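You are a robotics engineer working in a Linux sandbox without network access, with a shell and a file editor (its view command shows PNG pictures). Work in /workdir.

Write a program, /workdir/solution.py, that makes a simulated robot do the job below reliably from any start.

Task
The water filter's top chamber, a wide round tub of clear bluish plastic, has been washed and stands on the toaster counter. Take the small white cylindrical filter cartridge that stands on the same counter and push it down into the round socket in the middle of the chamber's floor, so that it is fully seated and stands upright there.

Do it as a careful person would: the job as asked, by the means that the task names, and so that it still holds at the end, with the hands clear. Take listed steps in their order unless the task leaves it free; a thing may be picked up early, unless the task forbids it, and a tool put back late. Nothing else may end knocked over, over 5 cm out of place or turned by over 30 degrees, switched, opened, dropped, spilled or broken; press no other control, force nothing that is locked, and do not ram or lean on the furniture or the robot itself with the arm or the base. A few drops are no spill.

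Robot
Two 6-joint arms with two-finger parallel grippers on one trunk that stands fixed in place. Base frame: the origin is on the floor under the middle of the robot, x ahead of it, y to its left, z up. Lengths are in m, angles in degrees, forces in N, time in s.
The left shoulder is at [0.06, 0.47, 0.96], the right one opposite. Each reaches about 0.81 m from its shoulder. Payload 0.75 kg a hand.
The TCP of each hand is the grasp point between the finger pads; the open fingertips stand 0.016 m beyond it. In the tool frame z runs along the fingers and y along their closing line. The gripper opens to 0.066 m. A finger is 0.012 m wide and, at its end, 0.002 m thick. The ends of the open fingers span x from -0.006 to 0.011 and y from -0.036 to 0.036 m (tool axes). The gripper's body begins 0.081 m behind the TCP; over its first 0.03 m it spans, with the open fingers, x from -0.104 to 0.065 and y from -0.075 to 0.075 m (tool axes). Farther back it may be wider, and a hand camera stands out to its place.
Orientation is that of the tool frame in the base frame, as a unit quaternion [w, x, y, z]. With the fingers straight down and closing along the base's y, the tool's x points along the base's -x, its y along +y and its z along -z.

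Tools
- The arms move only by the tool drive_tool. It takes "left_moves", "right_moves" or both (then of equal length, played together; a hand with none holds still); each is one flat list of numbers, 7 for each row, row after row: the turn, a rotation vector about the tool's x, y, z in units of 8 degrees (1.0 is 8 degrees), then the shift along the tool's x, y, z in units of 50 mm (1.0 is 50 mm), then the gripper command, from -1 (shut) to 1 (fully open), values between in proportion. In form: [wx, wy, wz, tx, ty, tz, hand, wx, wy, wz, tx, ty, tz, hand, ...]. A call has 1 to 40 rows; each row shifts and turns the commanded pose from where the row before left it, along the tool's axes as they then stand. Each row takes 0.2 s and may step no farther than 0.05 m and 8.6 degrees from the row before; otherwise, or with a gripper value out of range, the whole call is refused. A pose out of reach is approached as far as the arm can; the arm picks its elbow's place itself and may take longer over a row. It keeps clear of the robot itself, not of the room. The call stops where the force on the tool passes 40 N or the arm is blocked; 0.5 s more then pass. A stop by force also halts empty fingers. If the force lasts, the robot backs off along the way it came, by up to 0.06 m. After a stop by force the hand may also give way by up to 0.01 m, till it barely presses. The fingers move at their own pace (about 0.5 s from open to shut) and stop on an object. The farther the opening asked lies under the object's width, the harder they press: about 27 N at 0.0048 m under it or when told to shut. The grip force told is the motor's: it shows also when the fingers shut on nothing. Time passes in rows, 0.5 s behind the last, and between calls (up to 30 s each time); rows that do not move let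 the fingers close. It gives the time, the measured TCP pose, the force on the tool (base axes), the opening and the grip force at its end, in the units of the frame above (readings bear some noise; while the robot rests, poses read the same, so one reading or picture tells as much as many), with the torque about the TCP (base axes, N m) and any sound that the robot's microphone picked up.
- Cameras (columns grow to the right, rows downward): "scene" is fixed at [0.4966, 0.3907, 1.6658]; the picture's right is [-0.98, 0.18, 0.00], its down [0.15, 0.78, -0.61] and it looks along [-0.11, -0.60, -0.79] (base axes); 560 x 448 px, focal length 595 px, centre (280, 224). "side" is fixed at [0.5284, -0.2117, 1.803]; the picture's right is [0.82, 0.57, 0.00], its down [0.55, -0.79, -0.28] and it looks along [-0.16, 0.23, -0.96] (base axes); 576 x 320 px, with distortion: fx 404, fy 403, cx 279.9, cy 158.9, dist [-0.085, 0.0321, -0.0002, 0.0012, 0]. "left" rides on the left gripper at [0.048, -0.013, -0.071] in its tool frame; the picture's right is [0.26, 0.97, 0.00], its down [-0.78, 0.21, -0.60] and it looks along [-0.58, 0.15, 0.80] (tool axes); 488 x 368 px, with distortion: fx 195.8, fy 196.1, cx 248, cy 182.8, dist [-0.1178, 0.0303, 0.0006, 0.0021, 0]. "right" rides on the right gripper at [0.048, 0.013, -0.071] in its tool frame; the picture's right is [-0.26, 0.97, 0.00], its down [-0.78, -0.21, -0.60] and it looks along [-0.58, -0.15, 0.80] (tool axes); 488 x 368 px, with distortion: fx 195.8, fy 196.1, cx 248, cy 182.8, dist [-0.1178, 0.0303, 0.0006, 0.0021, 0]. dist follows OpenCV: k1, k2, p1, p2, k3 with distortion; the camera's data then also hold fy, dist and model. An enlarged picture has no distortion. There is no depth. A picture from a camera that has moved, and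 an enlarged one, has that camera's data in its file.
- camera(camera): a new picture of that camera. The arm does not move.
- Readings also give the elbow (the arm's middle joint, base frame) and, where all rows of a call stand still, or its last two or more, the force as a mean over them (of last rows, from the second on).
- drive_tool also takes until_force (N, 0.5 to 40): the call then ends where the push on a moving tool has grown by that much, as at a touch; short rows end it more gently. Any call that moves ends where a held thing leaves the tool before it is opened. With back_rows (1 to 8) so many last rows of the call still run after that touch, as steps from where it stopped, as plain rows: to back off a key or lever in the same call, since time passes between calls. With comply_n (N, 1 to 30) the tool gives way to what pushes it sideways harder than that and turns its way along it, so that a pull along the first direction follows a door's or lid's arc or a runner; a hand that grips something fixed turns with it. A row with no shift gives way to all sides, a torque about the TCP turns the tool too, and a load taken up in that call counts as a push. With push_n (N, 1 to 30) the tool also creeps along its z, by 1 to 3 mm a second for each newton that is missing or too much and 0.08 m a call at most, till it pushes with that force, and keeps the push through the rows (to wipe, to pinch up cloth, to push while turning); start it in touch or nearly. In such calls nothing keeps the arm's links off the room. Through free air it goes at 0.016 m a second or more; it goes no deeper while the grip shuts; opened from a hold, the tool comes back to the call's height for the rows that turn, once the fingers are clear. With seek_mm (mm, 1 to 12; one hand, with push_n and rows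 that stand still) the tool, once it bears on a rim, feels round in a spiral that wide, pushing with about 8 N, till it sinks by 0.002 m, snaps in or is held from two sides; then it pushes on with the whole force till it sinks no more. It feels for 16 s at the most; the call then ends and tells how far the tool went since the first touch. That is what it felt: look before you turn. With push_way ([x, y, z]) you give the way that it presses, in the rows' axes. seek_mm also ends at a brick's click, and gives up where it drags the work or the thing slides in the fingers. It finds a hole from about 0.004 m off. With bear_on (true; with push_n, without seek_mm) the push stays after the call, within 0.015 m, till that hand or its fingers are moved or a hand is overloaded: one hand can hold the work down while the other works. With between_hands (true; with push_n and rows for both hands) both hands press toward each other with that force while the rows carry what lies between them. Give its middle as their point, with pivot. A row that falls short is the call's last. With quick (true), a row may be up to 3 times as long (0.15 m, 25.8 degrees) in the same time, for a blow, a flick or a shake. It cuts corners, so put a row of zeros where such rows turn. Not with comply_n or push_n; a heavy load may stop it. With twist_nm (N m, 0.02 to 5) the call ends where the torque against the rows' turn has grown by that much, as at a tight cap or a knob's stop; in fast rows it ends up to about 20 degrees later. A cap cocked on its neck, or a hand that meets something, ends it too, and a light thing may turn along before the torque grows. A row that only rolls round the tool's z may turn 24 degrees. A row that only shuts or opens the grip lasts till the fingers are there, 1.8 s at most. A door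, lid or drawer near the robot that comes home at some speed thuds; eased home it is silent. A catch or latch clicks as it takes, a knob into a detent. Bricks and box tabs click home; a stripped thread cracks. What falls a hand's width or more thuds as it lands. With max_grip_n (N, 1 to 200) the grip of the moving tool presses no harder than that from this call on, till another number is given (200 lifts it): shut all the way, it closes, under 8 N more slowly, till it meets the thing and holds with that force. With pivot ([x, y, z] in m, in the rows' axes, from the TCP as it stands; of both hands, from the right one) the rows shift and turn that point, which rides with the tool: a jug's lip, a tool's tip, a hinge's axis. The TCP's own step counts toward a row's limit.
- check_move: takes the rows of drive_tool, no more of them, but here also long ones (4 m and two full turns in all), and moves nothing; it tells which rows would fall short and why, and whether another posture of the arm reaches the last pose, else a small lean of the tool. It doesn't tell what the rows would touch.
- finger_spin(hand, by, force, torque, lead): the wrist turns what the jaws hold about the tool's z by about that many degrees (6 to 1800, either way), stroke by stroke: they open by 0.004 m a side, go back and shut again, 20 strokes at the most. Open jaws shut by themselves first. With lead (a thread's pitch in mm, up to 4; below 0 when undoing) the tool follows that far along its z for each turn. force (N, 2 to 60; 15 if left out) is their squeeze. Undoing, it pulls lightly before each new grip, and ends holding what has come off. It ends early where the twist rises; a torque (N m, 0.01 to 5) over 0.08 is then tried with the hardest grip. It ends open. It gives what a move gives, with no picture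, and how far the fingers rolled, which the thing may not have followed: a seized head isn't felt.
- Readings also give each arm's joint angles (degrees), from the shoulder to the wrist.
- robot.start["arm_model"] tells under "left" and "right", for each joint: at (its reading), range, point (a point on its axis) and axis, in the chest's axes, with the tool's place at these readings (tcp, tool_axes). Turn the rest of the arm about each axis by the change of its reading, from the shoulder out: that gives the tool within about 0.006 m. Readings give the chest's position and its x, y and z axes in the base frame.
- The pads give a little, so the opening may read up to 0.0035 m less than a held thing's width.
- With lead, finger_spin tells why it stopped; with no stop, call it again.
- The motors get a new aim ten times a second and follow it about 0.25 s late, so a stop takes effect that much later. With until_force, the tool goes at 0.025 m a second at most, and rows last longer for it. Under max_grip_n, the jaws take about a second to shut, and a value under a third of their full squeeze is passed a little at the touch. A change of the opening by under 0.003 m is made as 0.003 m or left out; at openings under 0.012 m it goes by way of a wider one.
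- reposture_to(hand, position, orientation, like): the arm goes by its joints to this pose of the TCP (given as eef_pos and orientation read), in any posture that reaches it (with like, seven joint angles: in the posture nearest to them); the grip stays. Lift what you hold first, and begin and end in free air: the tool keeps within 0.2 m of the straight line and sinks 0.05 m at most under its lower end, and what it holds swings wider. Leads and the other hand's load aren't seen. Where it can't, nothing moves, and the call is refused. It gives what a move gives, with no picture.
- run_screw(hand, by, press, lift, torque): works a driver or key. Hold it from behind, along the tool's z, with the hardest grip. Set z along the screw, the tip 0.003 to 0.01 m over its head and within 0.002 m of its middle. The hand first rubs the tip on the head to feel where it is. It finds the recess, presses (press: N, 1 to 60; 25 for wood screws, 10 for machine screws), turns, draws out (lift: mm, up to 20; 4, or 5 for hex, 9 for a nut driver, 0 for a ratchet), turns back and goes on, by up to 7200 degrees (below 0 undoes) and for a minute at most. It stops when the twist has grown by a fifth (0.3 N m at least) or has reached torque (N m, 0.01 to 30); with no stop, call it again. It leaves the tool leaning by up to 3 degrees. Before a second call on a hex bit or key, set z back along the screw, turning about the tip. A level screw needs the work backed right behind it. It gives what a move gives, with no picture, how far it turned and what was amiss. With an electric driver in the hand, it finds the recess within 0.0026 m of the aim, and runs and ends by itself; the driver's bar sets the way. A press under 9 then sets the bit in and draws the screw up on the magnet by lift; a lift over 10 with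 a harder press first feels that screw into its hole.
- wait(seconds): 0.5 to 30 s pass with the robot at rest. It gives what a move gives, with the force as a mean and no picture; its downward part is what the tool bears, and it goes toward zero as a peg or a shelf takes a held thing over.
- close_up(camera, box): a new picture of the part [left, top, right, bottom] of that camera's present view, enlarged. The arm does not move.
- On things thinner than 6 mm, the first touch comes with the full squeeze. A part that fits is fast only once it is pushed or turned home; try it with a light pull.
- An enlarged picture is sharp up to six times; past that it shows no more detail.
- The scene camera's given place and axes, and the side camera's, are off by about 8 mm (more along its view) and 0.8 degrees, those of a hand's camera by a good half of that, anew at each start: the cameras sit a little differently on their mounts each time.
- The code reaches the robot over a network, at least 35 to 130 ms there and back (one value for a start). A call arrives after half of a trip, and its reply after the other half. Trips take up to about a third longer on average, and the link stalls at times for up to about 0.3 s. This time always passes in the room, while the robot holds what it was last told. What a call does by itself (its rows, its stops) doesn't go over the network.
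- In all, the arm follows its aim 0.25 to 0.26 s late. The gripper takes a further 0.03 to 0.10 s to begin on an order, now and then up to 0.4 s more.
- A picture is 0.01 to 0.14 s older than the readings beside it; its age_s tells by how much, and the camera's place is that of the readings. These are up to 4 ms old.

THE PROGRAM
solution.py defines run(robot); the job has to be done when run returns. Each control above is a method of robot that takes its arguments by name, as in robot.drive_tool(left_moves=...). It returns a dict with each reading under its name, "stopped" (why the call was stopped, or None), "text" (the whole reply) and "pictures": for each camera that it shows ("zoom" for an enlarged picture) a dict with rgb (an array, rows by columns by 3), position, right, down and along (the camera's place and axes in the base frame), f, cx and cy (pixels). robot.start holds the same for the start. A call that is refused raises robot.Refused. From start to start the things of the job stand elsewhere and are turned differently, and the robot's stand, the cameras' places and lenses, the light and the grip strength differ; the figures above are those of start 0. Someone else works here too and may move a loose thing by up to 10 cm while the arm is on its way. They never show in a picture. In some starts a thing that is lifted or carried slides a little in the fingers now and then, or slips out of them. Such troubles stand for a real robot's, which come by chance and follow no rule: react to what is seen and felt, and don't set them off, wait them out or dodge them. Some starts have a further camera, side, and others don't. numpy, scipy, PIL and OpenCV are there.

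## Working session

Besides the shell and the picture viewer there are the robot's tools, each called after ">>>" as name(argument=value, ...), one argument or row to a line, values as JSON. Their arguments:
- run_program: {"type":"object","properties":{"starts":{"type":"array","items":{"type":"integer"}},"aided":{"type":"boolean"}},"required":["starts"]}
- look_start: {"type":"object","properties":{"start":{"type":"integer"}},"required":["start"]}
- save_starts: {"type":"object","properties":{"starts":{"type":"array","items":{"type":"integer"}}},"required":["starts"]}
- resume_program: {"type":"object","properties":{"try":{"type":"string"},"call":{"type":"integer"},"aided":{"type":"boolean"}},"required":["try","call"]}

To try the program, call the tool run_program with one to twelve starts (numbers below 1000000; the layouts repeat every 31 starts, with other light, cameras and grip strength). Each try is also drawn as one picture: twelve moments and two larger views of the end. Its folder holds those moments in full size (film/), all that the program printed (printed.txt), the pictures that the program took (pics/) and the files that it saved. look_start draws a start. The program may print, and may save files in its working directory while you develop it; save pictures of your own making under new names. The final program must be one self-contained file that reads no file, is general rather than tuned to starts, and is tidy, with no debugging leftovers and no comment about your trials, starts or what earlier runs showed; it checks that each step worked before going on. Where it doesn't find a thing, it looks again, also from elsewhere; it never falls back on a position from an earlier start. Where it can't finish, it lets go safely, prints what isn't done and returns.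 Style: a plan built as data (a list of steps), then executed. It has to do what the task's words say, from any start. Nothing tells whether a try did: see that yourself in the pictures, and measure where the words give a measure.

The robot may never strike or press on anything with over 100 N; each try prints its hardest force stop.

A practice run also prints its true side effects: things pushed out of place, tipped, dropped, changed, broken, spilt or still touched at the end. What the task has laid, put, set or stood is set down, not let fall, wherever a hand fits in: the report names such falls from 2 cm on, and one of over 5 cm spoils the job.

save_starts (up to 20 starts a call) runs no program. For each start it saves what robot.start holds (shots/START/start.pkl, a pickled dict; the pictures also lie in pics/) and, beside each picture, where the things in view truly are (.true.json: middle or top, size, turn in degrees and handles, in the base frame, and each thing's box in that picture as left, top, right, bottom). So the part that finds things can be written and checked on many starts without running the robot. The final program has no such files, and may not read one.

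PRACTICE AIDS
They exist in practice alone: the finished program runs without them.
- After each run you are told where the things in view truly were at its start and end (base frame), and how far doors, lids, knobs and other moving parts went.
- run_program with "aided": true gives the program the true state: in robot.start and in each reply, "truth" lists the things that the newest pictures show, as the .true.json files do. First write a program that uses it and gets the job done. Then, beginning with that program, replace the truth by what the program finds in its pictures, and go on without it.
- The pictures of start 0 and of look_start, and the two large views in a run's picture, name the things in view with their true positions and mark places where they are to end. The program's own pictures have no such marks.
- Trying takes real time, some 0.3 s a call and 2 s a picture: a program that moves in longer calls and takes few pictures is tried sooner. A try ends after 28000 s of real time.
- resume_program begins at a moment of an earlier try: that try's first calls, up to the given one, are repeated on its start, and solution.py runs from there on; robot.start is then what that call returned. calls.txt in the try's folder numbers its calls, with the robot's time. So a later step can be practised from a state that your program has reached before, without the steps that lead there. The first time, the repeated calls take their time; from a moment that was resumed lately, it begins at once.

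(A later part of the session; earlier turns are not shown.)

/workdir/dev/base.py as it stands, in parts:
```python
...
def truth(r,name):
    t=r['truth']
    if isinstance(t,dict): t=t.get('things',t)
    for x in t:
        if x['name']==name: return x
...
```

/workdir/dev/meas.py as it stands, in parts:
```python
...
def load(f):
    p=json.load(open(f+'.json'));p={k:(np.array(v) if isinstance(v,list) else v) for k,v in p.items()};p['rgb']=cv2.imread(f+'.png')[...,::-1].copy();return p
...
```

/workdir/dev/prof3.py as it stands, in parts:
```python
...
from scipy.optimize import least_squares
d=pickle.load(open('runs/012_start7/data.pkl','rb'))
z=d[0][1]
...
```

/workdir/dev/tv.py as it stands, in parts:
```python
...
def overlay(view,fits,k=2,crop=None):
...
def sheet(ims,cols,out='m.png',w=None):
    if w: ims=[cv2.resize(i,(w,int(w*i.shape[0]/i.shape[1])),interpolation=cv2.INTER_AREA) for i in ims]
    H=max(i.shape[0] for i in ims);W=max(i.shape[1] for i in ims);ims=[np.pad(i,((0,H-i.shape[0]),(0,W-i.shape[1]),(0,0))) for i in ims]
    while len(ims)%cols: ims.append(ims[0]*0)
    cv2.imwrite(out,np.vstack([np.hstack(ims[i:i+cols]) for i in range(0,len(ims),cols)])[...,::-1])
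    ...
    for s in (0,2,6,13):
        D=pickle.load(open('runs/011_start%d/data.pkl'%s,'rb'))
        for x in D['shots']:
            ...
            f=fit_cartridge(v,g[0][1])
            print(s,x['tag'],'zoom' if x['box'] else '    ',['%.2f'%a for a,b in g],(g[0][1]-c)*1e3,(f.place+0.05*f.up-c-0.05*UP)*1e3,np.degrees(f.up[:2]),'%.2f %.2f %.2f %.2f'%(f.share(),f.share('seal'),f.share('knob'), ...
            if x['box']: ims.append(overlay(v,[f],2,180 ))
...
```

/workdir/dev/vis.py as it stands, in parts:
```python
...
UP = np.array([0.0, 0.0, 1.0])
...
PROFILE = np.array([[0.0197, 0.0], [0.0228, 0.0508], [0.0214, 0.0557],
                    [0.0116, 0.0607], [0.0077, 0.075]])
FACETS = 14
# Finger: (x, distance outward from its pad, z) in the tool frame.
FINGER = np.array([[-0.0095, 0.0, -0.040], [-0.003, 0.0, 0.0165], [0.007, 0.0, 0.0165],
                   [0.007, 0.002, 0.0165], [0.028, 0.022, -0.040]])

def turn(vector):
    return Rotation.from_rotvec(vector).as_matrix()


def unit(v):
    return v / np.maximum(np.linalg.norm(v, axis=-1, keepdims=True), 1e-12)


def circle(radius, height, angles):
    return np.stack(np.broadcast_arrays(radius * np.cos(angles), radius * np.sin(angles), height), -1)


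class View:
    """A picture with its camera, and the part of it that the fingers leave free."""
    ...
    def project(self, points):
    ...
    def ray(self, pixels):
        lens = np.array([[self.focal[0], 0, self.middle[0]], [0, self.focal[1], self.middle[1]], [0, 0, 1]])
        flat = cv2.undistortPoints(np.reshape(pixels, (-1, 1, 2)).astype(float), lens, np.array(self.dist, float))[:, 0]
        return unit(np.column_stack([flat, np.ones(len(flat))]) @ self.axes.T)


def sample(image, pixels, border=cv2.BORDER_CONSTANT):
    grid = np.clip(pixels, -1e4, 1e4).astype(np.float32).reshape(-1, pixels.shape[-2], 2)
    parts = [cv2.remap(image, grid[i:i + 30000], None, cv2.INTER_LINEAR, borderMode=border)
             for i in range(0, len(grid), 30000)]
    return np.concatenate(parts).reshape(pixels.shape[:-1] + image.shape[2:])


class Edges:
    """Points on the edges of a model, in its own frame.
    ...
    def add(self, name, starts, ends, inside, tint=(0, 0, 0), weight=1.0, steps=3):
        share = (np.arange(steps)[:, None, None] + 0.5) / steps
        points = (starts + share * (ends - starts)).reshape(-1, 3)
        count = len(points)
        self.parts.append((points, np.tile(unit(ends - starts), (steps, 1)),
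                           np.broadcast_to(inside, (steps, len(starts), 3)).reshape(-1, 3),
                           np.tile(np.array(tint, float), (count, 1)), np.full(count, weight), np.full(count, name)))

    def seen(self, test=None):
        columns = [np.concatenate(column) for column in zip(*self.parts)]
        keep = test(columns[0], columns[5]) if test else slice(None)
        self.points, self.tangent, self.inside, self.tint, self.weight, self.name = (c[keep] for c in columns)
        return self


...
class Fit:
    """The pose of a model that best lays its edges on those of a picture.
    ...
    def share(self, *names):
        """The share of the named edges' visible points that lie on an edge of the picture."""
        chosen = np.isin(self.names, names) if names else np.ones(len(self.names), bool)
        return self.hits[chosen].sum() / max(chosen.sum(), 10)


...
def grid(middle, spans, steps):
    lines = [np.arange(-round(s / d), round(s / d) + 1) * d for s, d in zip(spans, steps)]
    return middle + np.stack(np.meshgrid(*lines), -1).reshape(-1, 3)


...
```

View /workdir/m.png

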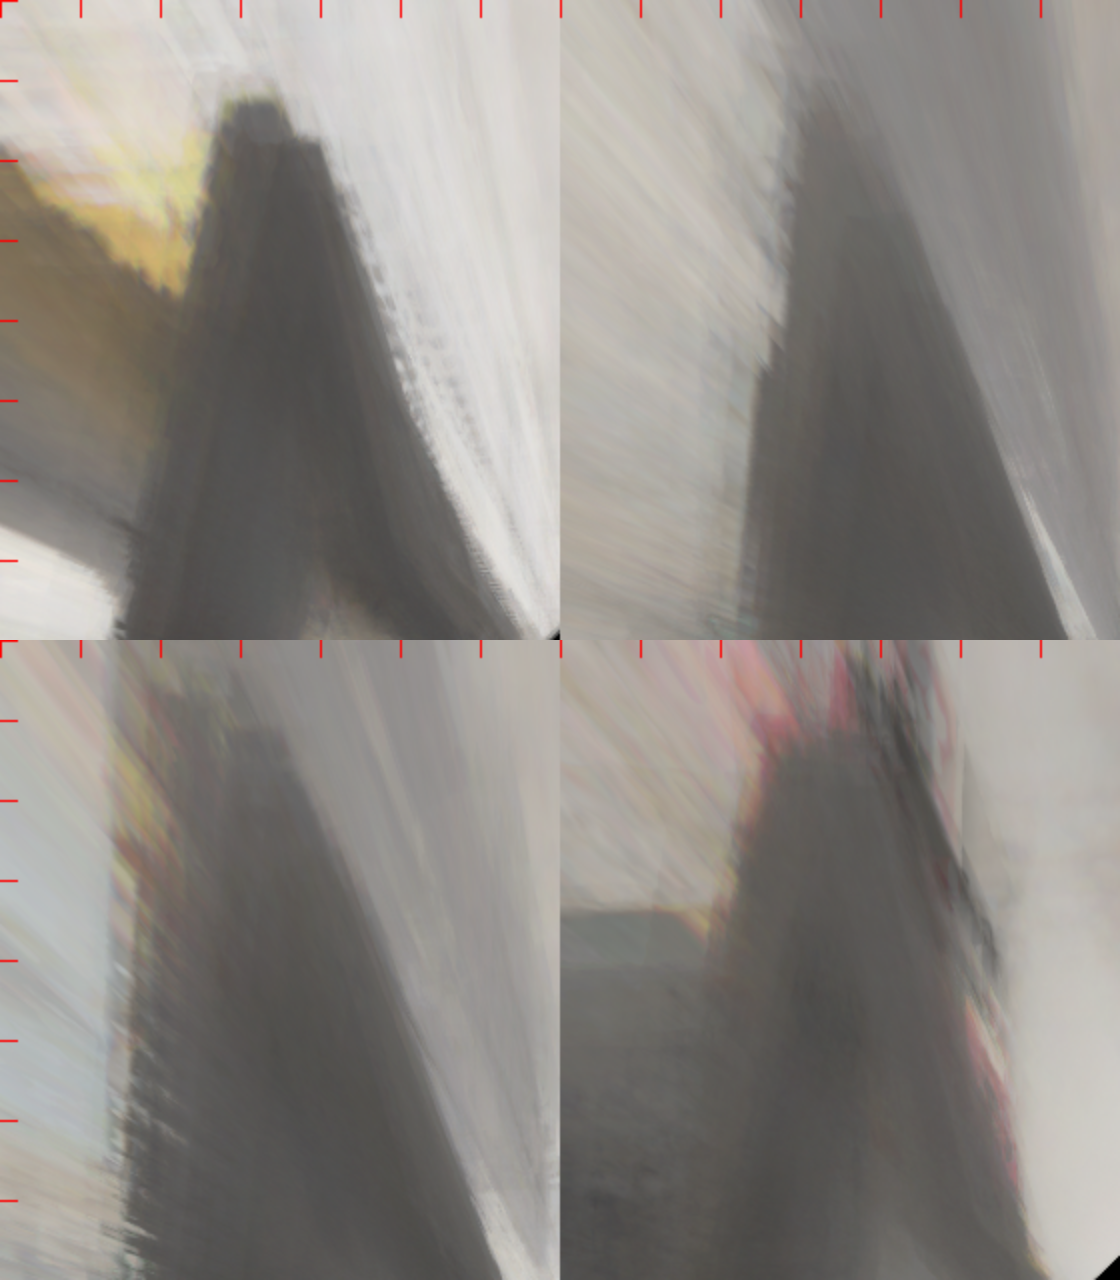

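```bash
cd /workdir; cat >> dev/vis.py <<'E'


def finger_corners(opening, side):
    return FINGER * [1, side, 1] + [0, side * opening / 2, 0]


def finger_edges(opening):
    """The outline of both fingers as the hand's camera sees it, in the tool frame."""
    edges = Edges()
    for side in (-1, 1):
        corners = finger_corners(opening, side)
        inside = np.array([0.003, side * (opening / 2 + 0.001), 0.0])
        for start, end, steps in ((1, 0, 24), (1, 2, 8), (3, 4, 24)):
            edges.add('finger', corners[[start]], corners[[end]], inside, (1, 1, 1), steps=steps)
    return edges.seen()


def fit_fingers(view, place, axes, opening):
    """The tool's pose as the picture shows it, near the pose that was read."""
    edges = finger_edges(opening)
    scale = view.focal[0] / 0.1
    shifts = grid(place, [0.012] * 3, [0.0012] * 3)
    bright = cv2.GaussianBlur(np.minimum(view.log.mean(2), np.log(130)), (0, 0), 0.0005 * scale)
    across = unit(np.cross(edges.tangent, edges.points - (view.eye - place) @ axes))
    across *= np.sign(np.sum(across * (edges.points - edges.inside), 1))[:, None]
    outside, inside = (sample(bright, view.project(shifts[:, None] + (edges.points + k * across) @ axes.T), cv2.BORDER_REPLICATE)
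                       for k in (0.0012, -0.0012))
    guess = shifts[np.argmax(np.mean(outside - inside, 1))]
    return Fit(view, lambda eye: edges, guess, axes, [0.005] * 3 + [0.6] * 3,
               np.maximum(scale * np.array([0.002, 0.001, 0.0005]), 2), (view.eye - guess) @ axes)
E
cat > dev/tf.py <<'E'
import sys,pickle,time;sys.path.insert(0,'dev')
from tv import *
import vis
from scipy.optimize import least_squares
shots=[]
for s in (0,2,6,13):
    D=pickle.load(open('runs/011_start%d/data.pkl'%s,'rb'))
    shots+=[(s,x) for x in D['shots'] if x['tag'] in ('close','held') and x['box']]+[(s,x) for x in D['shots'] if x['tag'] in ('close',) and not x['box']]
for it in range(3):
    ims=[];M=[]
    for s,x in shots:
        v=View(x['pic']);p,R=x['pose'];t=time.time()
        f=fit_fingers(v,p,R,x['w'])
        if it==2:print(s,x['tag'],x['w'],R.T@(f.place-p)*1e3,np.degrees(Rotation.from_matrix(R.T@f.axes).as_rotvec()),'%.2f %.2f'%(f.share(),time.time()-t))
        ims.append(overlay(v,[f],1));M.append((s,x,v,f))
    S=[0,2,6,13]
    def res(a):
        F=vis.FINGER.copy();vis.FINGER[0,0]=a[0]*1e-3;vis.FINGER[1,0]=a[1]*1e-3;vis.FINGER[2:4,0]=a[2]*1e-3;vis.FINGER[4,0]=a[3]*1e-3;vis.FINGER[4,1]=a[4]*1e-3;vis.FINGER[3,1]=a[5]*1e-3;vis.FINGER[0,1]=a[6]*1e-3
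        out=[a[7:].reshape(-1,6)/[3,3,3,.4,.4,.4]]
        out=[out[0].ravel()]
        for s,x,v,f in M:
            if x['w']<0.06: continue
            b=a[7:].reshape(-1,6)[S.index(s)];p,R=x['pose'];e,found,n,st,sh,err=f.debug
            P=finger_edges(x['w']).points@R.T+p+R@b[:3]*1e-3
            P=(P-v.eye)@turn(R@np.radians(b[3:])).T+v.eye
            out.append(np.sum((v.project(P)-found)*n,1)*(st>0.03)*2)
        out.append([(a[5]-2)/0.5,(a[6])/0.5])
        return np.concatenate(out)
    F=vis.FINGER*1e3
    sol=least_squares(res,np.r_[F[0,0],F[1,0],F[2,0],F[4,0],F[4,1],F[3,1],F[0,1],np.zeros(24)],loss='soft_l1');res(sol.x);print(sol.cost,sol.x[:7],sol.x[7:].reshape(-1,6))
sheet(ims,3)
E
python dev/tf.py
```

```text
689.4618368896922 [ -9.6  -1.8   7.7  27.4 -12.9   1.3  -1.1] [[ 0.2  3.   1.1  2.  -1.1  0.3]
 [-1.5  1.6  5.3  2.8 -1.4  0.6]
 [ 0.8  6.2 -1.6  1.3 -0.3 -0.2]
 [ 0.5  2.2  1.5  2.6  0.8  0.1]]
371.74804669425976 [-11.5  -2.8   7.4  28.  -13.9   0.5  -0.3] [[-1.2  1.2 -1.   1.2  0.9 -0.2]
 [-2.4  2.2  4.7  2.8 -0.   1.4]
 [ 1.3  5.7 -2.1  1.1  0.  -0.3]
 [ 2.3  2.4  2.3  2.3 -0.1  0.9]]
0 close 0.066 [0.  0.  0.8] [ 1.7 -0.9  0.2] 0.76 0.18
0 held 0.0172 [-0.1 -0.9  0.6] [ 0.2 -0.3  0.3] 0.57 0.16
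0 close 0.066 [0.1 0.  0.2] [ 1.6 -0.3 -0.1] 0.92 0.16
2 close 0.066 [-1.7 -2.9  3.8] [ 2.1 -1.3  0.7] 0.79 0.17
2 held 0.0187 [  2.9   1.  -11.5] [ 0.7  0.1 -0.1] 0.35 0.16
2 close 0.066 [-1.8 -2.8  3.3] [ 2.2 -0.1  0.8] 0.79 0.17
6 close 0.066 [ 1.6  4.5 -2.1] [ 0.6 -0.8 -0.3] 0.52 0.17
6 held 0.0211 [  7.3   6.3 -14.4] [-0.7  0.6  0.3] 0.29 0.17
6 close 0.066 [ 1.5  4.7 -2.2] [ 1.   0.4 -0.3] 0.73 0.17
13 close 0.0644 [ 2.5 -1.4  1.9] [2.2 0.  0.6] 0.91 0.17
13 held 0.0 [ 1.2 -6.9 -7.6] [ 0.1  0.4 -0.1] 0.19 0.19
13 close 0.0644 [ 2.5 -1.3  1.5] [2.2 0.  0.6] 0.95 0.24
239.42752820050922 [-14.4  -2.8   7.6  28.7 -13.    0.3   1.4] [[ 0.5  0.5  0.5  0.9 -0.4 -0.4]
 [-1.8  0.4  4.7  1.9 -0.6  1. ]
 [-0.1  6.6 -2.9  1.3  1.1  0.4]
 [ 1.2  0.6  0.9  1.6  0.8  0.3]]
```

View /workdir/m.png

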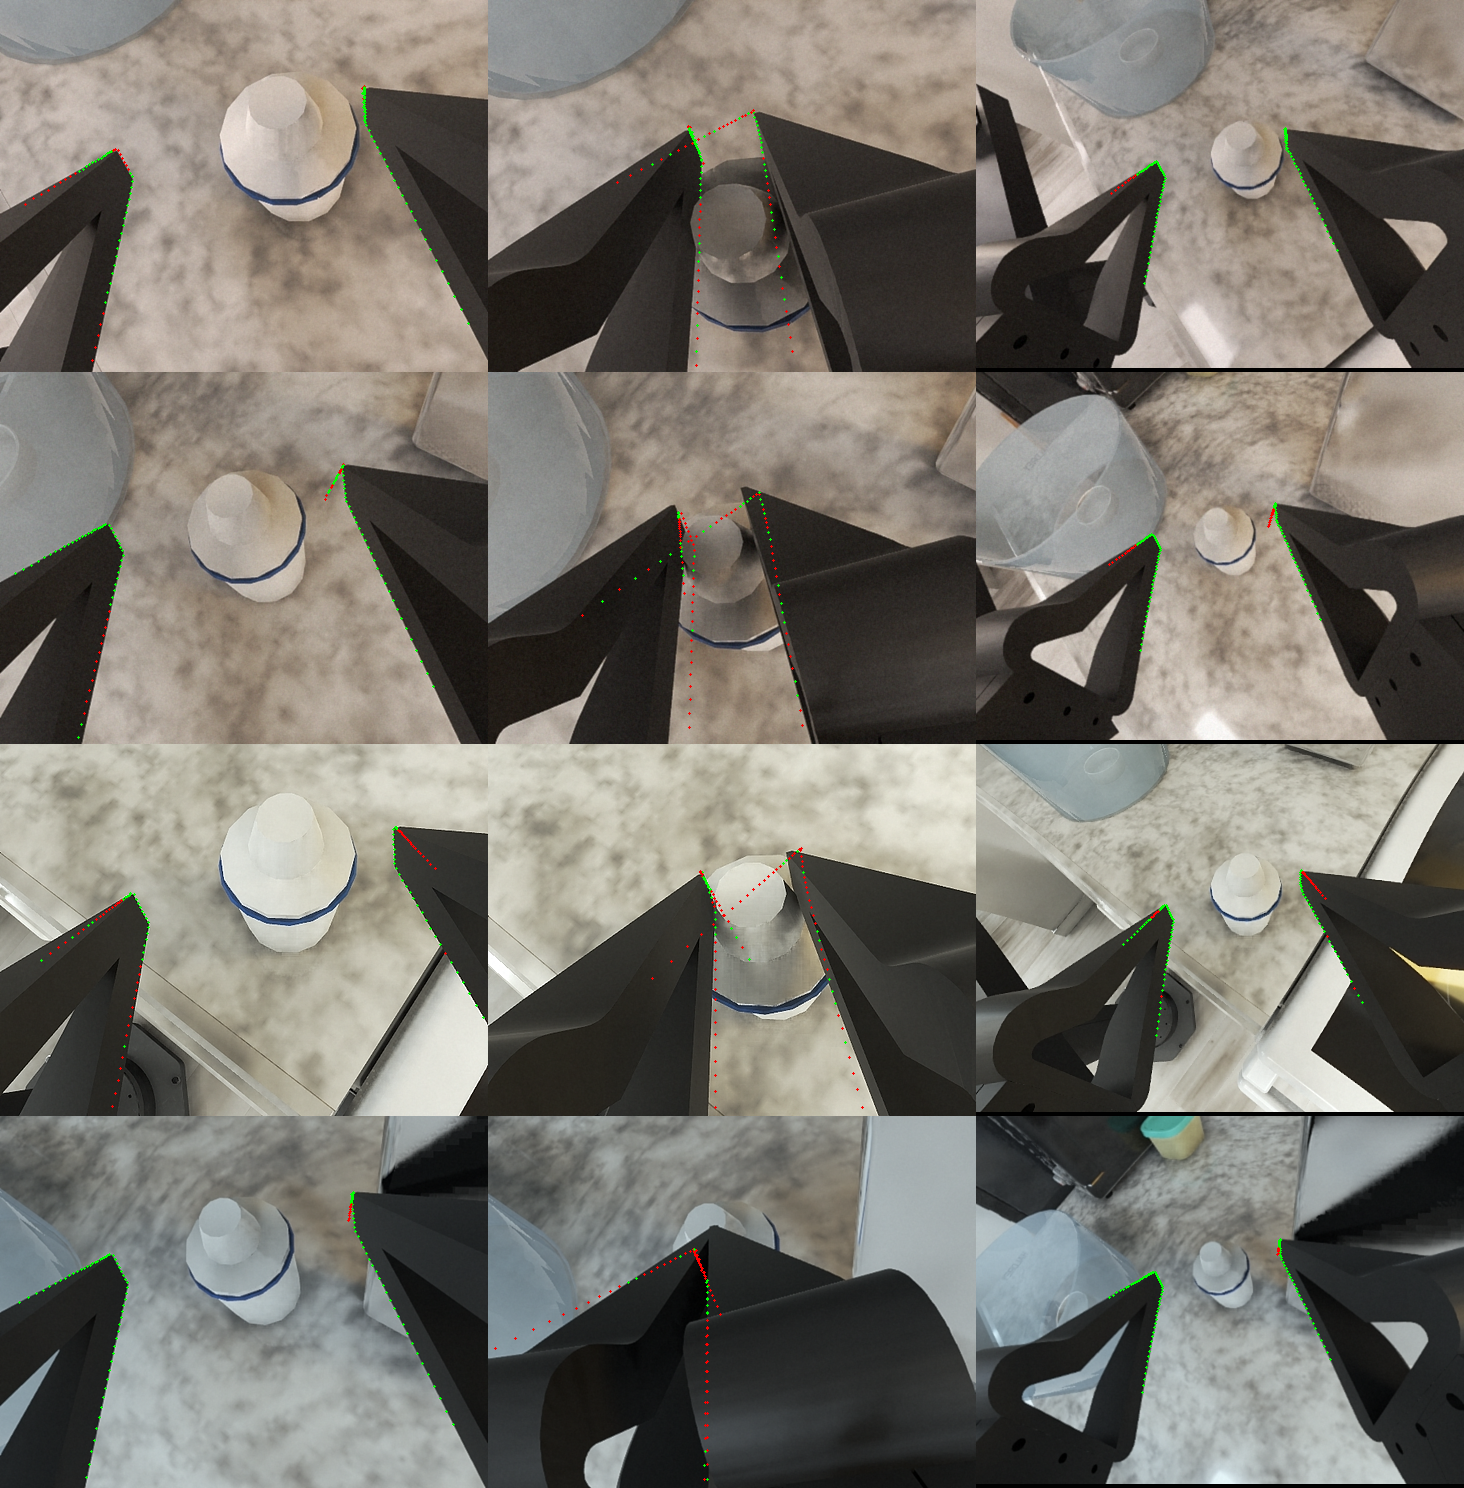

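```bash
cd /workdir; cat > dev/tf2.py <<'E'
import sys,pickle,time;sys.path.insert(0,'dev')
from tv import *
D=pickle.load(open('runs/011_start0/data.pkl','rb'))
g=lambda t:[x for x in D['shots'] if x['tag']==t and x['box']][-1]
for name,data in (('ridge',(('near',-1,[(118,152),(0,212)]),('near',1,[(365,89),(488,100)]),('held',-1,[(202,130),(0,260)]),('held',1,[(267,111),(488,180)]))),
  ('lower',(('near',-1,[(132,180),(85,372)]),('near',1,[(366,122),(488,358)]),('held',-1,[(212,175),(200,372)])))):
  N=[]
  for t,s,uv in data:
    x=g(t);v=View(x['pic']);p,R=x['pose'];r=v.ray(np.array(uv))@R;n=unit(np.cross(*r))*[1,s,1];N.append(n)
  N=np.array(N);d=np.linalg.svd(N)[2][-1];print(name,d/d[2]*-56.5,np.degrees(N@d))
E
python dev/tf2.py
```

```text
ridge [ 14.9  19.3 -56.5] [ 0.4  0.4 -0.3 -0.2]
lower [-13.5   3.  -56.5] [-0.  0.  0.]
```

```bash
cd /workdir; sed -i 's/FINGER = np.array(\[\[-0.0095, 0.0, -0.040\]/FINGER = np.array([[-0.0165, 0.003, -0.040]/; s/\[0.028, 0.022, -0.040\]/[0.022, 0.0213, -0.040]/' dev/vis.py; sed -i 's/if x\[.w.\]<0.06: continue/if x["w"]<0.01: continue/; s/(a\[6\])\/0.5/(a[6])\/5/' dev/tf.py; python dev/tf.py
```

```text
429.6410411108611 [-23.1  -1.8   8.2  19.1  26.8   1.4   6. ] [[-0.2 -2.  -0.6 -0.5 -0.4 -0.5]
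 [-2.6 -4.8  2.9 -0.4 -0.  -0.3]
 [ 0.7  3.8 -2.1  0.  -0.1 -0.5]
 [ 1.8 -3.2  0.9 -0.3  0.1 -0.4]]
404.71303043570094 [-22.6  -1.9   8.2  19.1  26.9   1.3   5.8] [[-0.3 -1.9 -0.7 -0.5 -0.3 -0.5]
 [-2.3 -4.9  2.9 -0.4 -0.1 -0.4]
 [ 0.6  3.4 -2.2 -0.1 -0.1 -0.7]
 [ 1.7 -2.8  1.  -0.2  0.1 -0.3]]
0 close 0.066 [-0.8 -0.9 -0.5] [-0.4 -0.4 -0.5] 1.00 0.18
0 held 0.0172 [ 1.1  0.4 -6.4] [-0.2 -0.4  0.7] 0.74 0.17
0 close 0.066 [-0.9 -0.8 -0.9] [-0.3 -0.4 -0.5] 0.95 0.21
2 close 0.066 [-2.7 -4.   3.1] [-0.2  0.  -0.1] 1.00 0.21
2 held 0.0187 [-5.1 -6.2  9.4] [ 0.1 -0.3 -1. ] 0.67 0.18
2 close 0.066 [-2.7 -4.   2.6] [-0.2  0.1 -0.1] 0.98 0.20
6 close 0.066 [ 0.5  4.2 -2.2] [-0.  -0.  -0.6] 0.97 0.19
6 held 0.0211 [ 0.2  4.  -1.4] [-0.1 -0.  -0.8] 0.97 0.19
6 close 0.066 [ 0.5  4.2 -2.4] [ 0.  -0.1 -0.6] 0.93 0.20
13 close 0.0644 [ 1.8 -2.4  1.1] [-0.2  0.1 -0.2] 0.93 0.17
13 held 0.0 [-3.6 -4.4 11.8] [-0.   0.2  0.1] 0.43 0.21
13 close 0.0644 [ 1.8 -2.3  0.9] [-0.1  0.  -0.2] 0.89 0.24
403.2364671636076 [-22.5  -1.9   8.2  19.   27.    1.2   5.7] [[-0.3 -1.9 -0.6 -0.5 -0.4 -0.5]
 [-2.3 -5.   2.8 -0.4 -0.1 -0.4]
 [ 0.6  3.5 -2.2 -0.1 -0.  -0.7]
 [ 1.7 -2.8  1.  -0.2  0.1 -0.3]]
```

View /workdir/m.png

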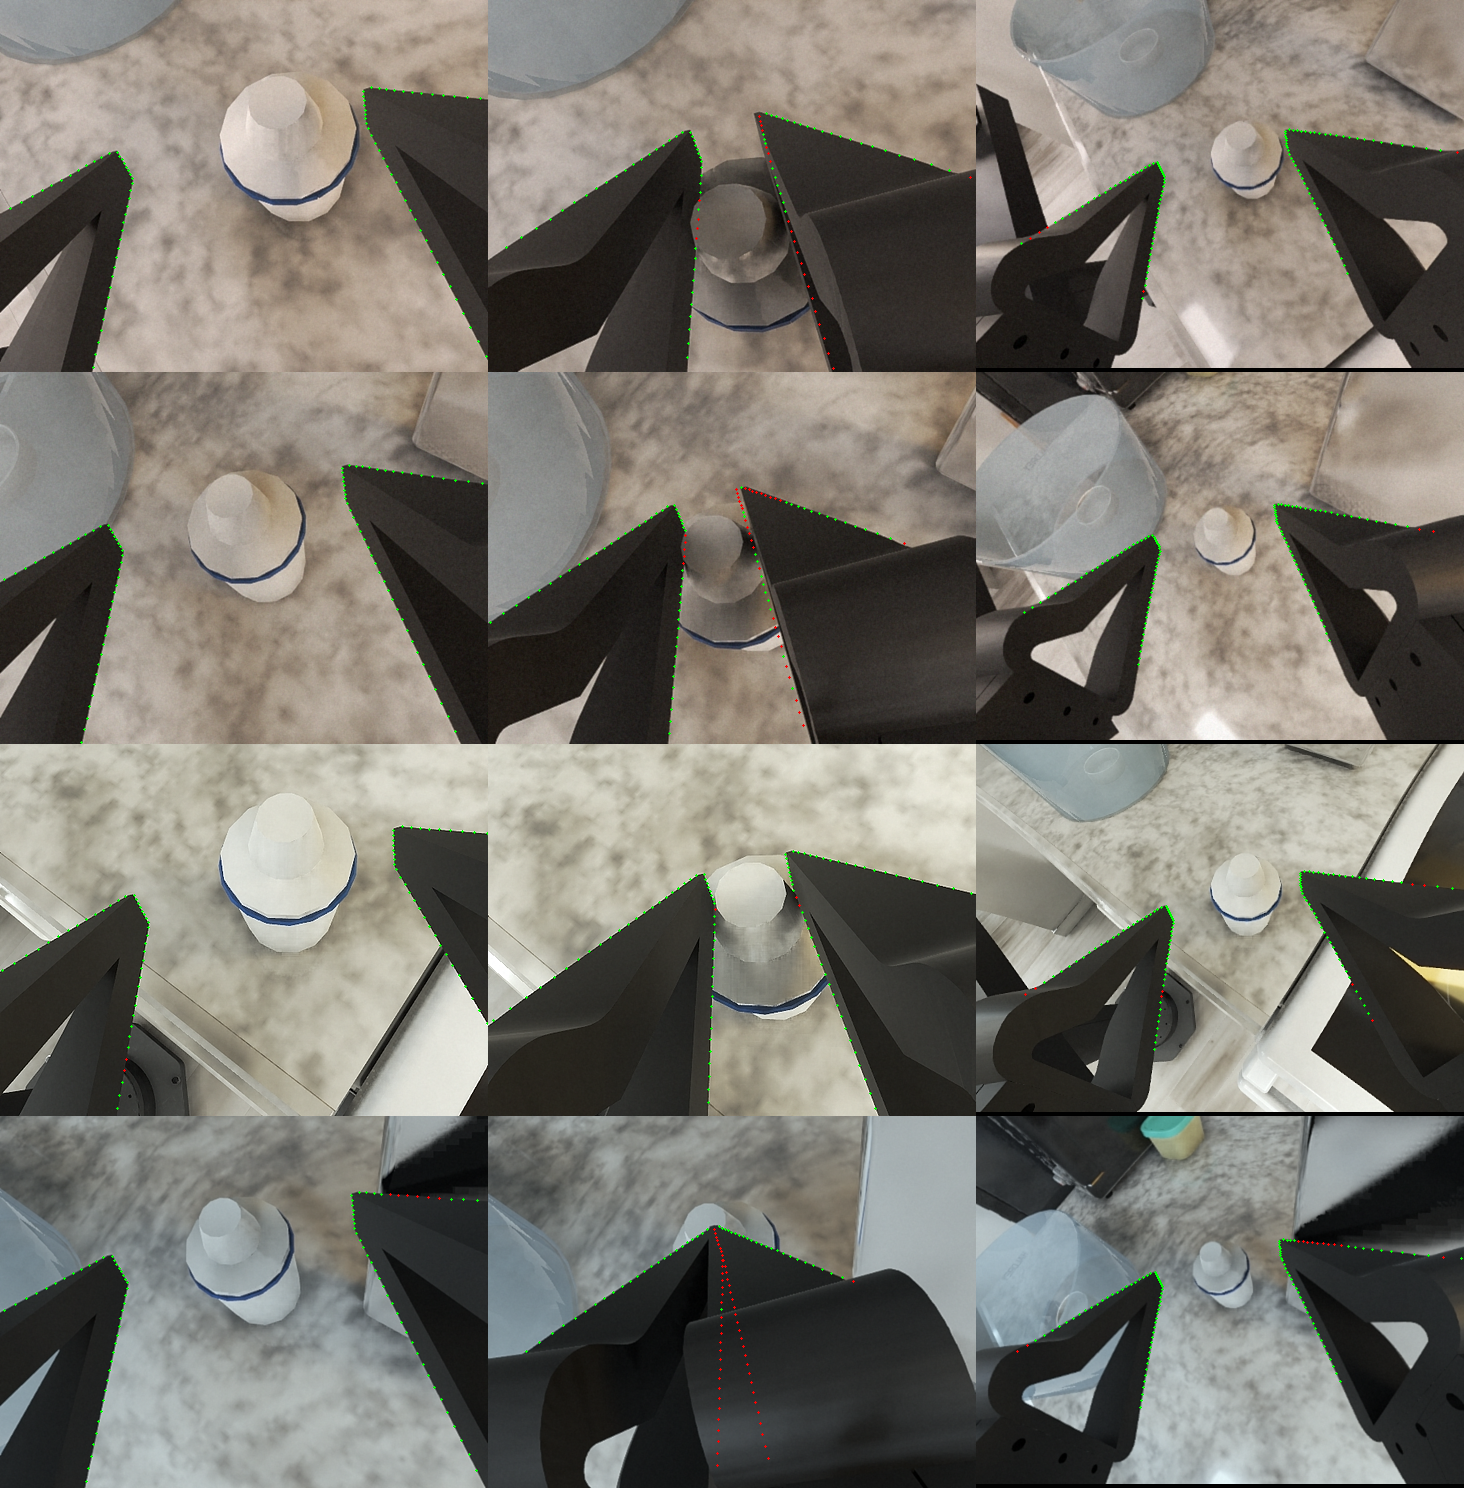

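```bash
cd /workdir; python - <<'E'
import re
s=open('dev/vis.py').read()
s=re.sub(r"FINGER = np.array\(.*?\]\]\)","FINGER = np.array([[-0.0225, 0.0057, -0.040], [-0.0019, 0.0, 0.0165], [0.0082, 0.0, 0.0165],\n                   [0.0082, 0.0012, 0.0165], [0.019, 0.027, -0.040]])",s,flags=re.S)
open('dev/vis.py','w').write(s)
import sys,pickle;sys.path.insert(0,'dev')
from tv import *
D=pickle.load(open('runs/011_start6/data.pkl','rb'))
g=lambda t,b:[x for x in D['shots'] if x['tag']==t and bool(x['box'])==b][-1]['pic']['rgb']
d=pickle.load(open('runs/012_start7/data.pkl','rb'))
D0=pickle.load(open('runs/011_start0/data.pkl','rb'))
ims=[g('away',True),g('away',False),d[2][1]['rgb'],[x for x in D0['shots'] if x['tag']=='outside'][-1]['pic']['rgb']]
sheet([cv2.resize(i,None,fx=1.6,fy=1.6,interpolation=cv2.INTER_CUBIC) for i in ims],2)
E
```

```text
(no output)
```

View /workdir/m.png

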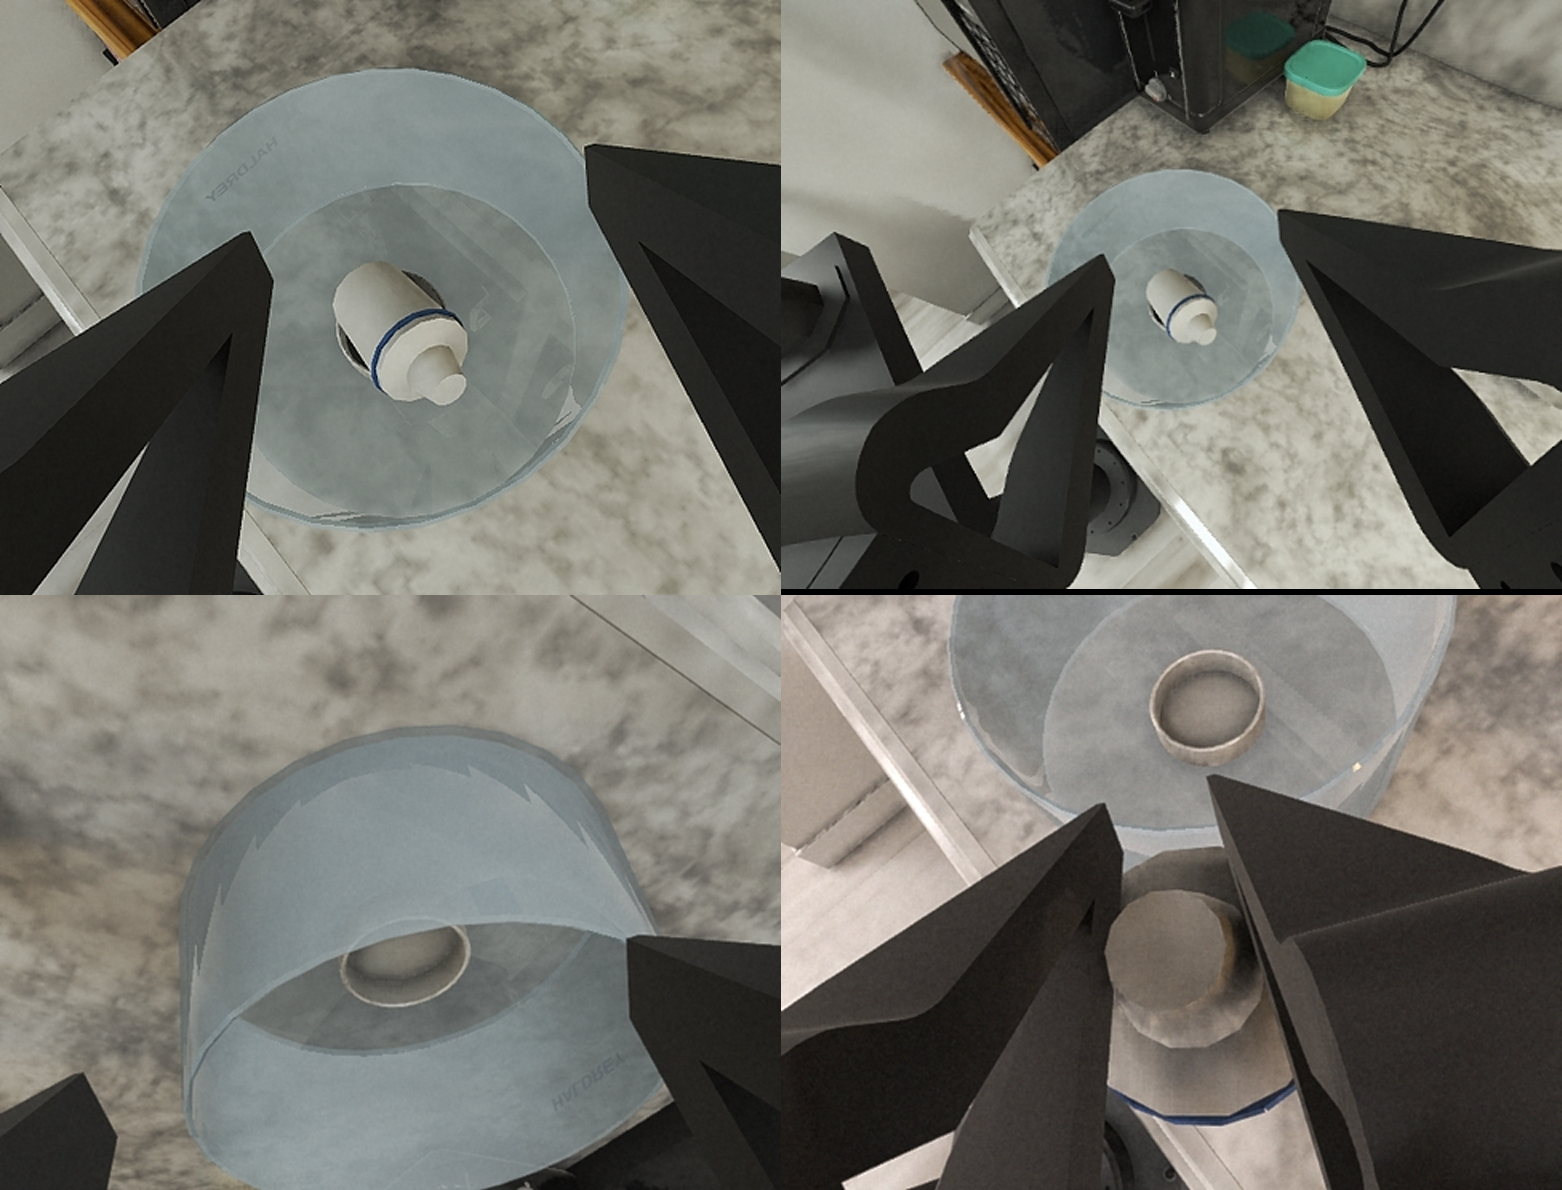

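```bash
cd /workdir; cat >> dev/vis.py <<'E'


# Chamber: (radius, height) of its base, floor, socket (inside and outside) and rim.
TUB = {'base': (0.093, 0.0), 'floor': (0.090, 0.008), 'bore': (0.026, 0.021), 'socket': (0.0285, 0.021),
       'rim': (0.096, 0.090)}


def hide(view, corners):
    """Marks the convex hull of the corners as covered."""
    outline = cv2.convexHull(np.clip(view.project(corners), -5e3, 5e3).astype(np.int32))
    cv2.fillConvexPoly(view.free, outline, 0)
    cv2.polylines(view.free, [outline], True, 0, 5)


def hide_fingers(view, place, axes, opening):
    for side in (-1, 1):
        corners = finger_corners(opening, side)
        root = np.array([[-0.032, 0.009, -0.062], [0.026, 0.040, -0.062], [0.027, 0.0, -0.036], [0.027, 0.027, -0.036]])
        hide(view, place + np.vstack([corners, root * [1, side, 1] + [0, side * opening / 2, 0]]) @ axes.T)


def hide_cartridge(view, place, axes):
    angles = np.arange(FACETS) * 2 * np.pi / FACETS
    hide(view, place + np.vstack([circle(radius, height, angles) for radius, height in PROFILE]) @ axes.T)


def tub_edges(eye):
    """The edges of the chamber that show from eye (given in its frame)."""
    angles = np.arange(96) * 2 * np.pi / 96
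    edges = Edges()
    for name, tint, weight, every in (('rim', (-1, 0, 1), 1, 1), ('base', (0, 0, 0), 0.5, 1), ('floor', (0, 0, 0), 1, 1),
                                      ('socket', (-1, -1, -1), 1, 3), ('bore', (1, 1, 1), 1, 3)):
        ring = circle(*TUB[name], angles[::every])
        across = 1e-4 * np.cross(UP, ring)
        edges.add(name, ring - across, ring + across, TUB[name][1] * UP, -np.array(tint) if name == 'rim' else tint, weight, 1)

    def unhidden(points, names):
        radius, height = TUB['rim']
        beyond = unit(points[:, :2]) @ eye[:2] - radius
        at_rim = points + (eye - points) * ((height - points[:, 2:]) / (eye[2] - points[:, 2:]))
        through_top = np.hypot(*at_rim[:, :2].T) < radius - 0.012
        return np.select([names == 'rim', names == 'base'], [beyond < -0.005, beyond > 0.03], through_top)

    return edges.seen(unhidden)


def tub_guess(view, places):
    """The place (of the base) whose outline best parts blue from not blue, with its score."""
    scale = view.focal[0] / np.median(np.linalg.norm(places - view.eye, axis=1))
    blue = cv2.GaussianBlur(view.log[..., 2] - view.log[..., 0], (0, 0), min(0.002 * scale, 2))
    angles = np.arange(40) * 2 * np.pi / 40
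    radius, height = TUB['rim']
    facing = (view.eye - places) @ circle(1, 0, angles).T > radius
    within, beyond = (view.project(places[:, None] + circle(radius * k, height * ~facing, angles)) for k in (0.92, 1.06))
    shown = (sample(view.free, within) > 0.99) & (sample(view.free, beyond) > 0.99)
    step = np.clip(sample(blue, within) - sample(blue, beyond), -0.12, 0.12) * shown
    score = step.sum(1) / np.sqrt(len(angles) * np.maximum(shown.sum(1), 12)) / 0.12
    return score.max(), places[np.argmax(score)]


def fit_tub(view, place, up=UP, tilt=4.0, reach=0.008):
    scale = view.focal[0] / np.linalg.norm(place + 0.05 * UP - view.eye)
    reaches = np.maximum(scale * np.geomspace(reach, 0.001, 6), 2)
    return Fit(view, tub_edges, place, turn(np.cross(UP, up)), [0.015] * 3 + [tilt, tilt, 1], reaches, TUB['rim'][1] * UP)
E
cat > dev/tt.py <<'E'
import sys,pickle,time;sys.path.insert(0,'dev')
from tv import *
import vis
from scipy.optimize import least_squares
shots=[]
for s in (0,6):
    D=pickle.load(open('runs/011_start%d/data.pkl'%s,'rb'))
    x=[x for x in D['shots'] if x['tag']=='close' and x['box']][-1];p,R=x['pose'];f=fit_fingers(View(x['pic']),p,R,x['w']);off=R.T@(f.place-p)
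    shots+=[(s,x,off) for x in D['shots'] if x['tag'] in ('outside','over','down90','down73','down58','away','up')]
d=pickle.load(open('runs/012_start7/data.pkl','rb'))
shots.append((7,dict(tag='side',pic=d[2][1],truth=d[2][2],pose=d[2][4],w=0.066,box=1),np.zeros(3)))
for it in range(3):
    ims=[];M=[]
    for s,x,off in shots:
        v=View(x['pic']);p,R=x['pose'];t=time.time();hide_fingers(v,p+R@off,R,x['w'])
        k=truth(x,'filter top chamber')
        if not k: continue
        k=np.array(k['centre']);k[2]=0.91
        sc,g=tub_guess(v,grid(k,[0.04,0.04,0.03],[0.004]*3))
        f=fit_tub(v,g)
        if it==2:print(s,x['tag'],'%.2f'%sc,(g-k)*1e3,(f.place-k)*1e3,np.degrees(f.up[:2]),' '.join('%s %.2f'%(n,f.share(n)) for n in TUB),'%.2f'%(time.time()-t))
        v.rgb=(v.rgb*(0.6+0.4*v.free[...,None])).astype(np.uint8);ims.append(overlay(v,[f],1));M.append((s,x,v,f))
    T0=dict(TUB)
    def res(a):
        dims=dict(base=(a[0],0),floor=(a[1],a[2]),bore=(a[3],a[5]),socket=(a[4],a[5]),rim=(96,90));out=[[(a[2]-8)/1]]
        for i,(s,x,v,f) in enumerate(M):
            b=a[6:].reshape(-1,5)[i];e,found,n,st,sh,err=f.debug
            rz=np.array([dims[k] for k in e.name])*1e-3;P=np.column_stack([unit(e.points[:,:2])*rz[:,:1],rz[:,1]])
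            P=P@(turn(np.radians([b[3],b[4],0]))@f.axes).T+f.place+b[:3]*1e-3
            out+=[np.sum((v.project(P)-found)*n,1)*(st>0.02)*2,b*0.01]
        for k in dims: TUB[k]=tuple(np.array(dims[k])*1e-3)
        return np.concatenate(out)
    sol=least_squares(res,np.r_[np.array([TUB['base'][0],*TUB['floor'],TUB['bore'][0],*TUB['socket']])*1e3,np.zeros(5*len(M))],loss='cauchy',max_nfev=15);res(sol.x);print(sol.cost,sol.x[:6])
sheet(ims,3)
E
python dev/tt.py
```

```text
416.9145534075527 [94.4 91.8  1.7 26.  28.8 19.9]
430.1964742418651 [95.  91.9 -0.4 25.8 28.7 19.2]
0 outside 0.69 [12.  8. 28.] [ 8.9  6.3 26.9] [-0.8 -4.2] base 0.30 floor 0.94 bore 1.00 socket 0.56 rim 0.92 0.06
0 outside 0.28 [ 0. -8. 32.] [ 8.6  6.1 27.5] [-0.6 -3.9] base 0.10 floor 0.77 bore 1.00 socket 0.97 rim 0.50 0.07
0 over 0.70 [ 4.  8. 24.] [ 1.  11.1 22.3] [-1.5 -2.8] base 0.00 floor 1.00 bore 0.00 socket 0.30 rim 1.00 0.07
0 down90 0.71 [ 0.  8. 20.] [ 1.   7.2 18.5] [-1.3 -3.7] base 0.00 floor 0.84 bore 0.00 socket 0.08 rim 0.98 0.07
0 down73 0.14 [40. 20. 32.] [39.3 21.9 36.6] [ 1.1 -1.9] base 0.00 floor 0.29 bore 0.00 socket 0.00 rim 0.13 0.08
6 outside 0.73 [-4. -4. -4.] [-6.4 -2.  -5.1] [ 4.7 -2.4] base 0.36 floor 0.96 bore 0.81 socket 0.46 rim 1.00 0.06
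6 outside 0.47 [-4. -8.  0.] [-5.8 -1.7 -5.5] [ 5.1 -2. ] base 0.27 floor 0.93 bore 0.72 socket 0.79 rim 0.87 0.07
6 over 0.63 [-4. -8.  4.] [-4.9 -5.4 -3.8] [ 4.4 -1.1] base 0.00 floor 0.40 bore 0.08 socket 0.33 rim 1.00 0.06
6 down90 0.71 [  0. -12.   0.] [-0.3 -9.4 -2.7] [ 2.4 -1.3] base 0.00 floor 0.65 bore 0.36 socket 0.29 rim 0.81 0.07
6 down73 0.67 [ 0. -4. -4.] [ 2.7 -9.2 -2.6] [ 4.3 -1.5] base 0.00 floor 0.97 bore 0.59 socket 0.53 rim 1.00 0.07
6 down58 0.67 [ 4. -4. -4.] [ 3.4 -9.6 -2.7] [ 4.8 -1.6] base 0.00 floor 1.00 bore 0.68 socket 0.50 rim 0.98 0.06
6 up 0.43 [ 0.  4. -4.] [ 2.5 -2.7  0.9] [3.6 3.5] base 0.00 floor 0.71 bore 0.22 socket 0.28 rim 0.25 0.07
6 up 0.06 [ 40.  40. -28.] [ 37.8  42.  -34.2] [0.4 0.8] base 0.00 floor 0.08 bore 0.09 socket 0.19 rim 0.00 0.07
6 away 0.74 [-4. -4.  4.] [-8.2 -3.2  0.3] [ 5.2 -1.7] base 0.00 floor 0.80 bore 0.22 socket 0.25 rim 1.00 0.06
6 away 0.76 [-4. -8.  8.] [-7.7 -3.  -0.7] [ 4.9 -1.6] base 0.00 floor 0.87 bore 0.22 socket 0.41 rim 0.98 0.06
7 side 0.79 [8. 8. 8.] [5.9 8.2 8. ] [-1.4  0.3] base 0.94 floor 1.00 bore 1.00 socket 0.71 rim 0.86 0.06
408.23056910886305 [94.4 92.4 -1.9 25.7 28.6 20.3]
```

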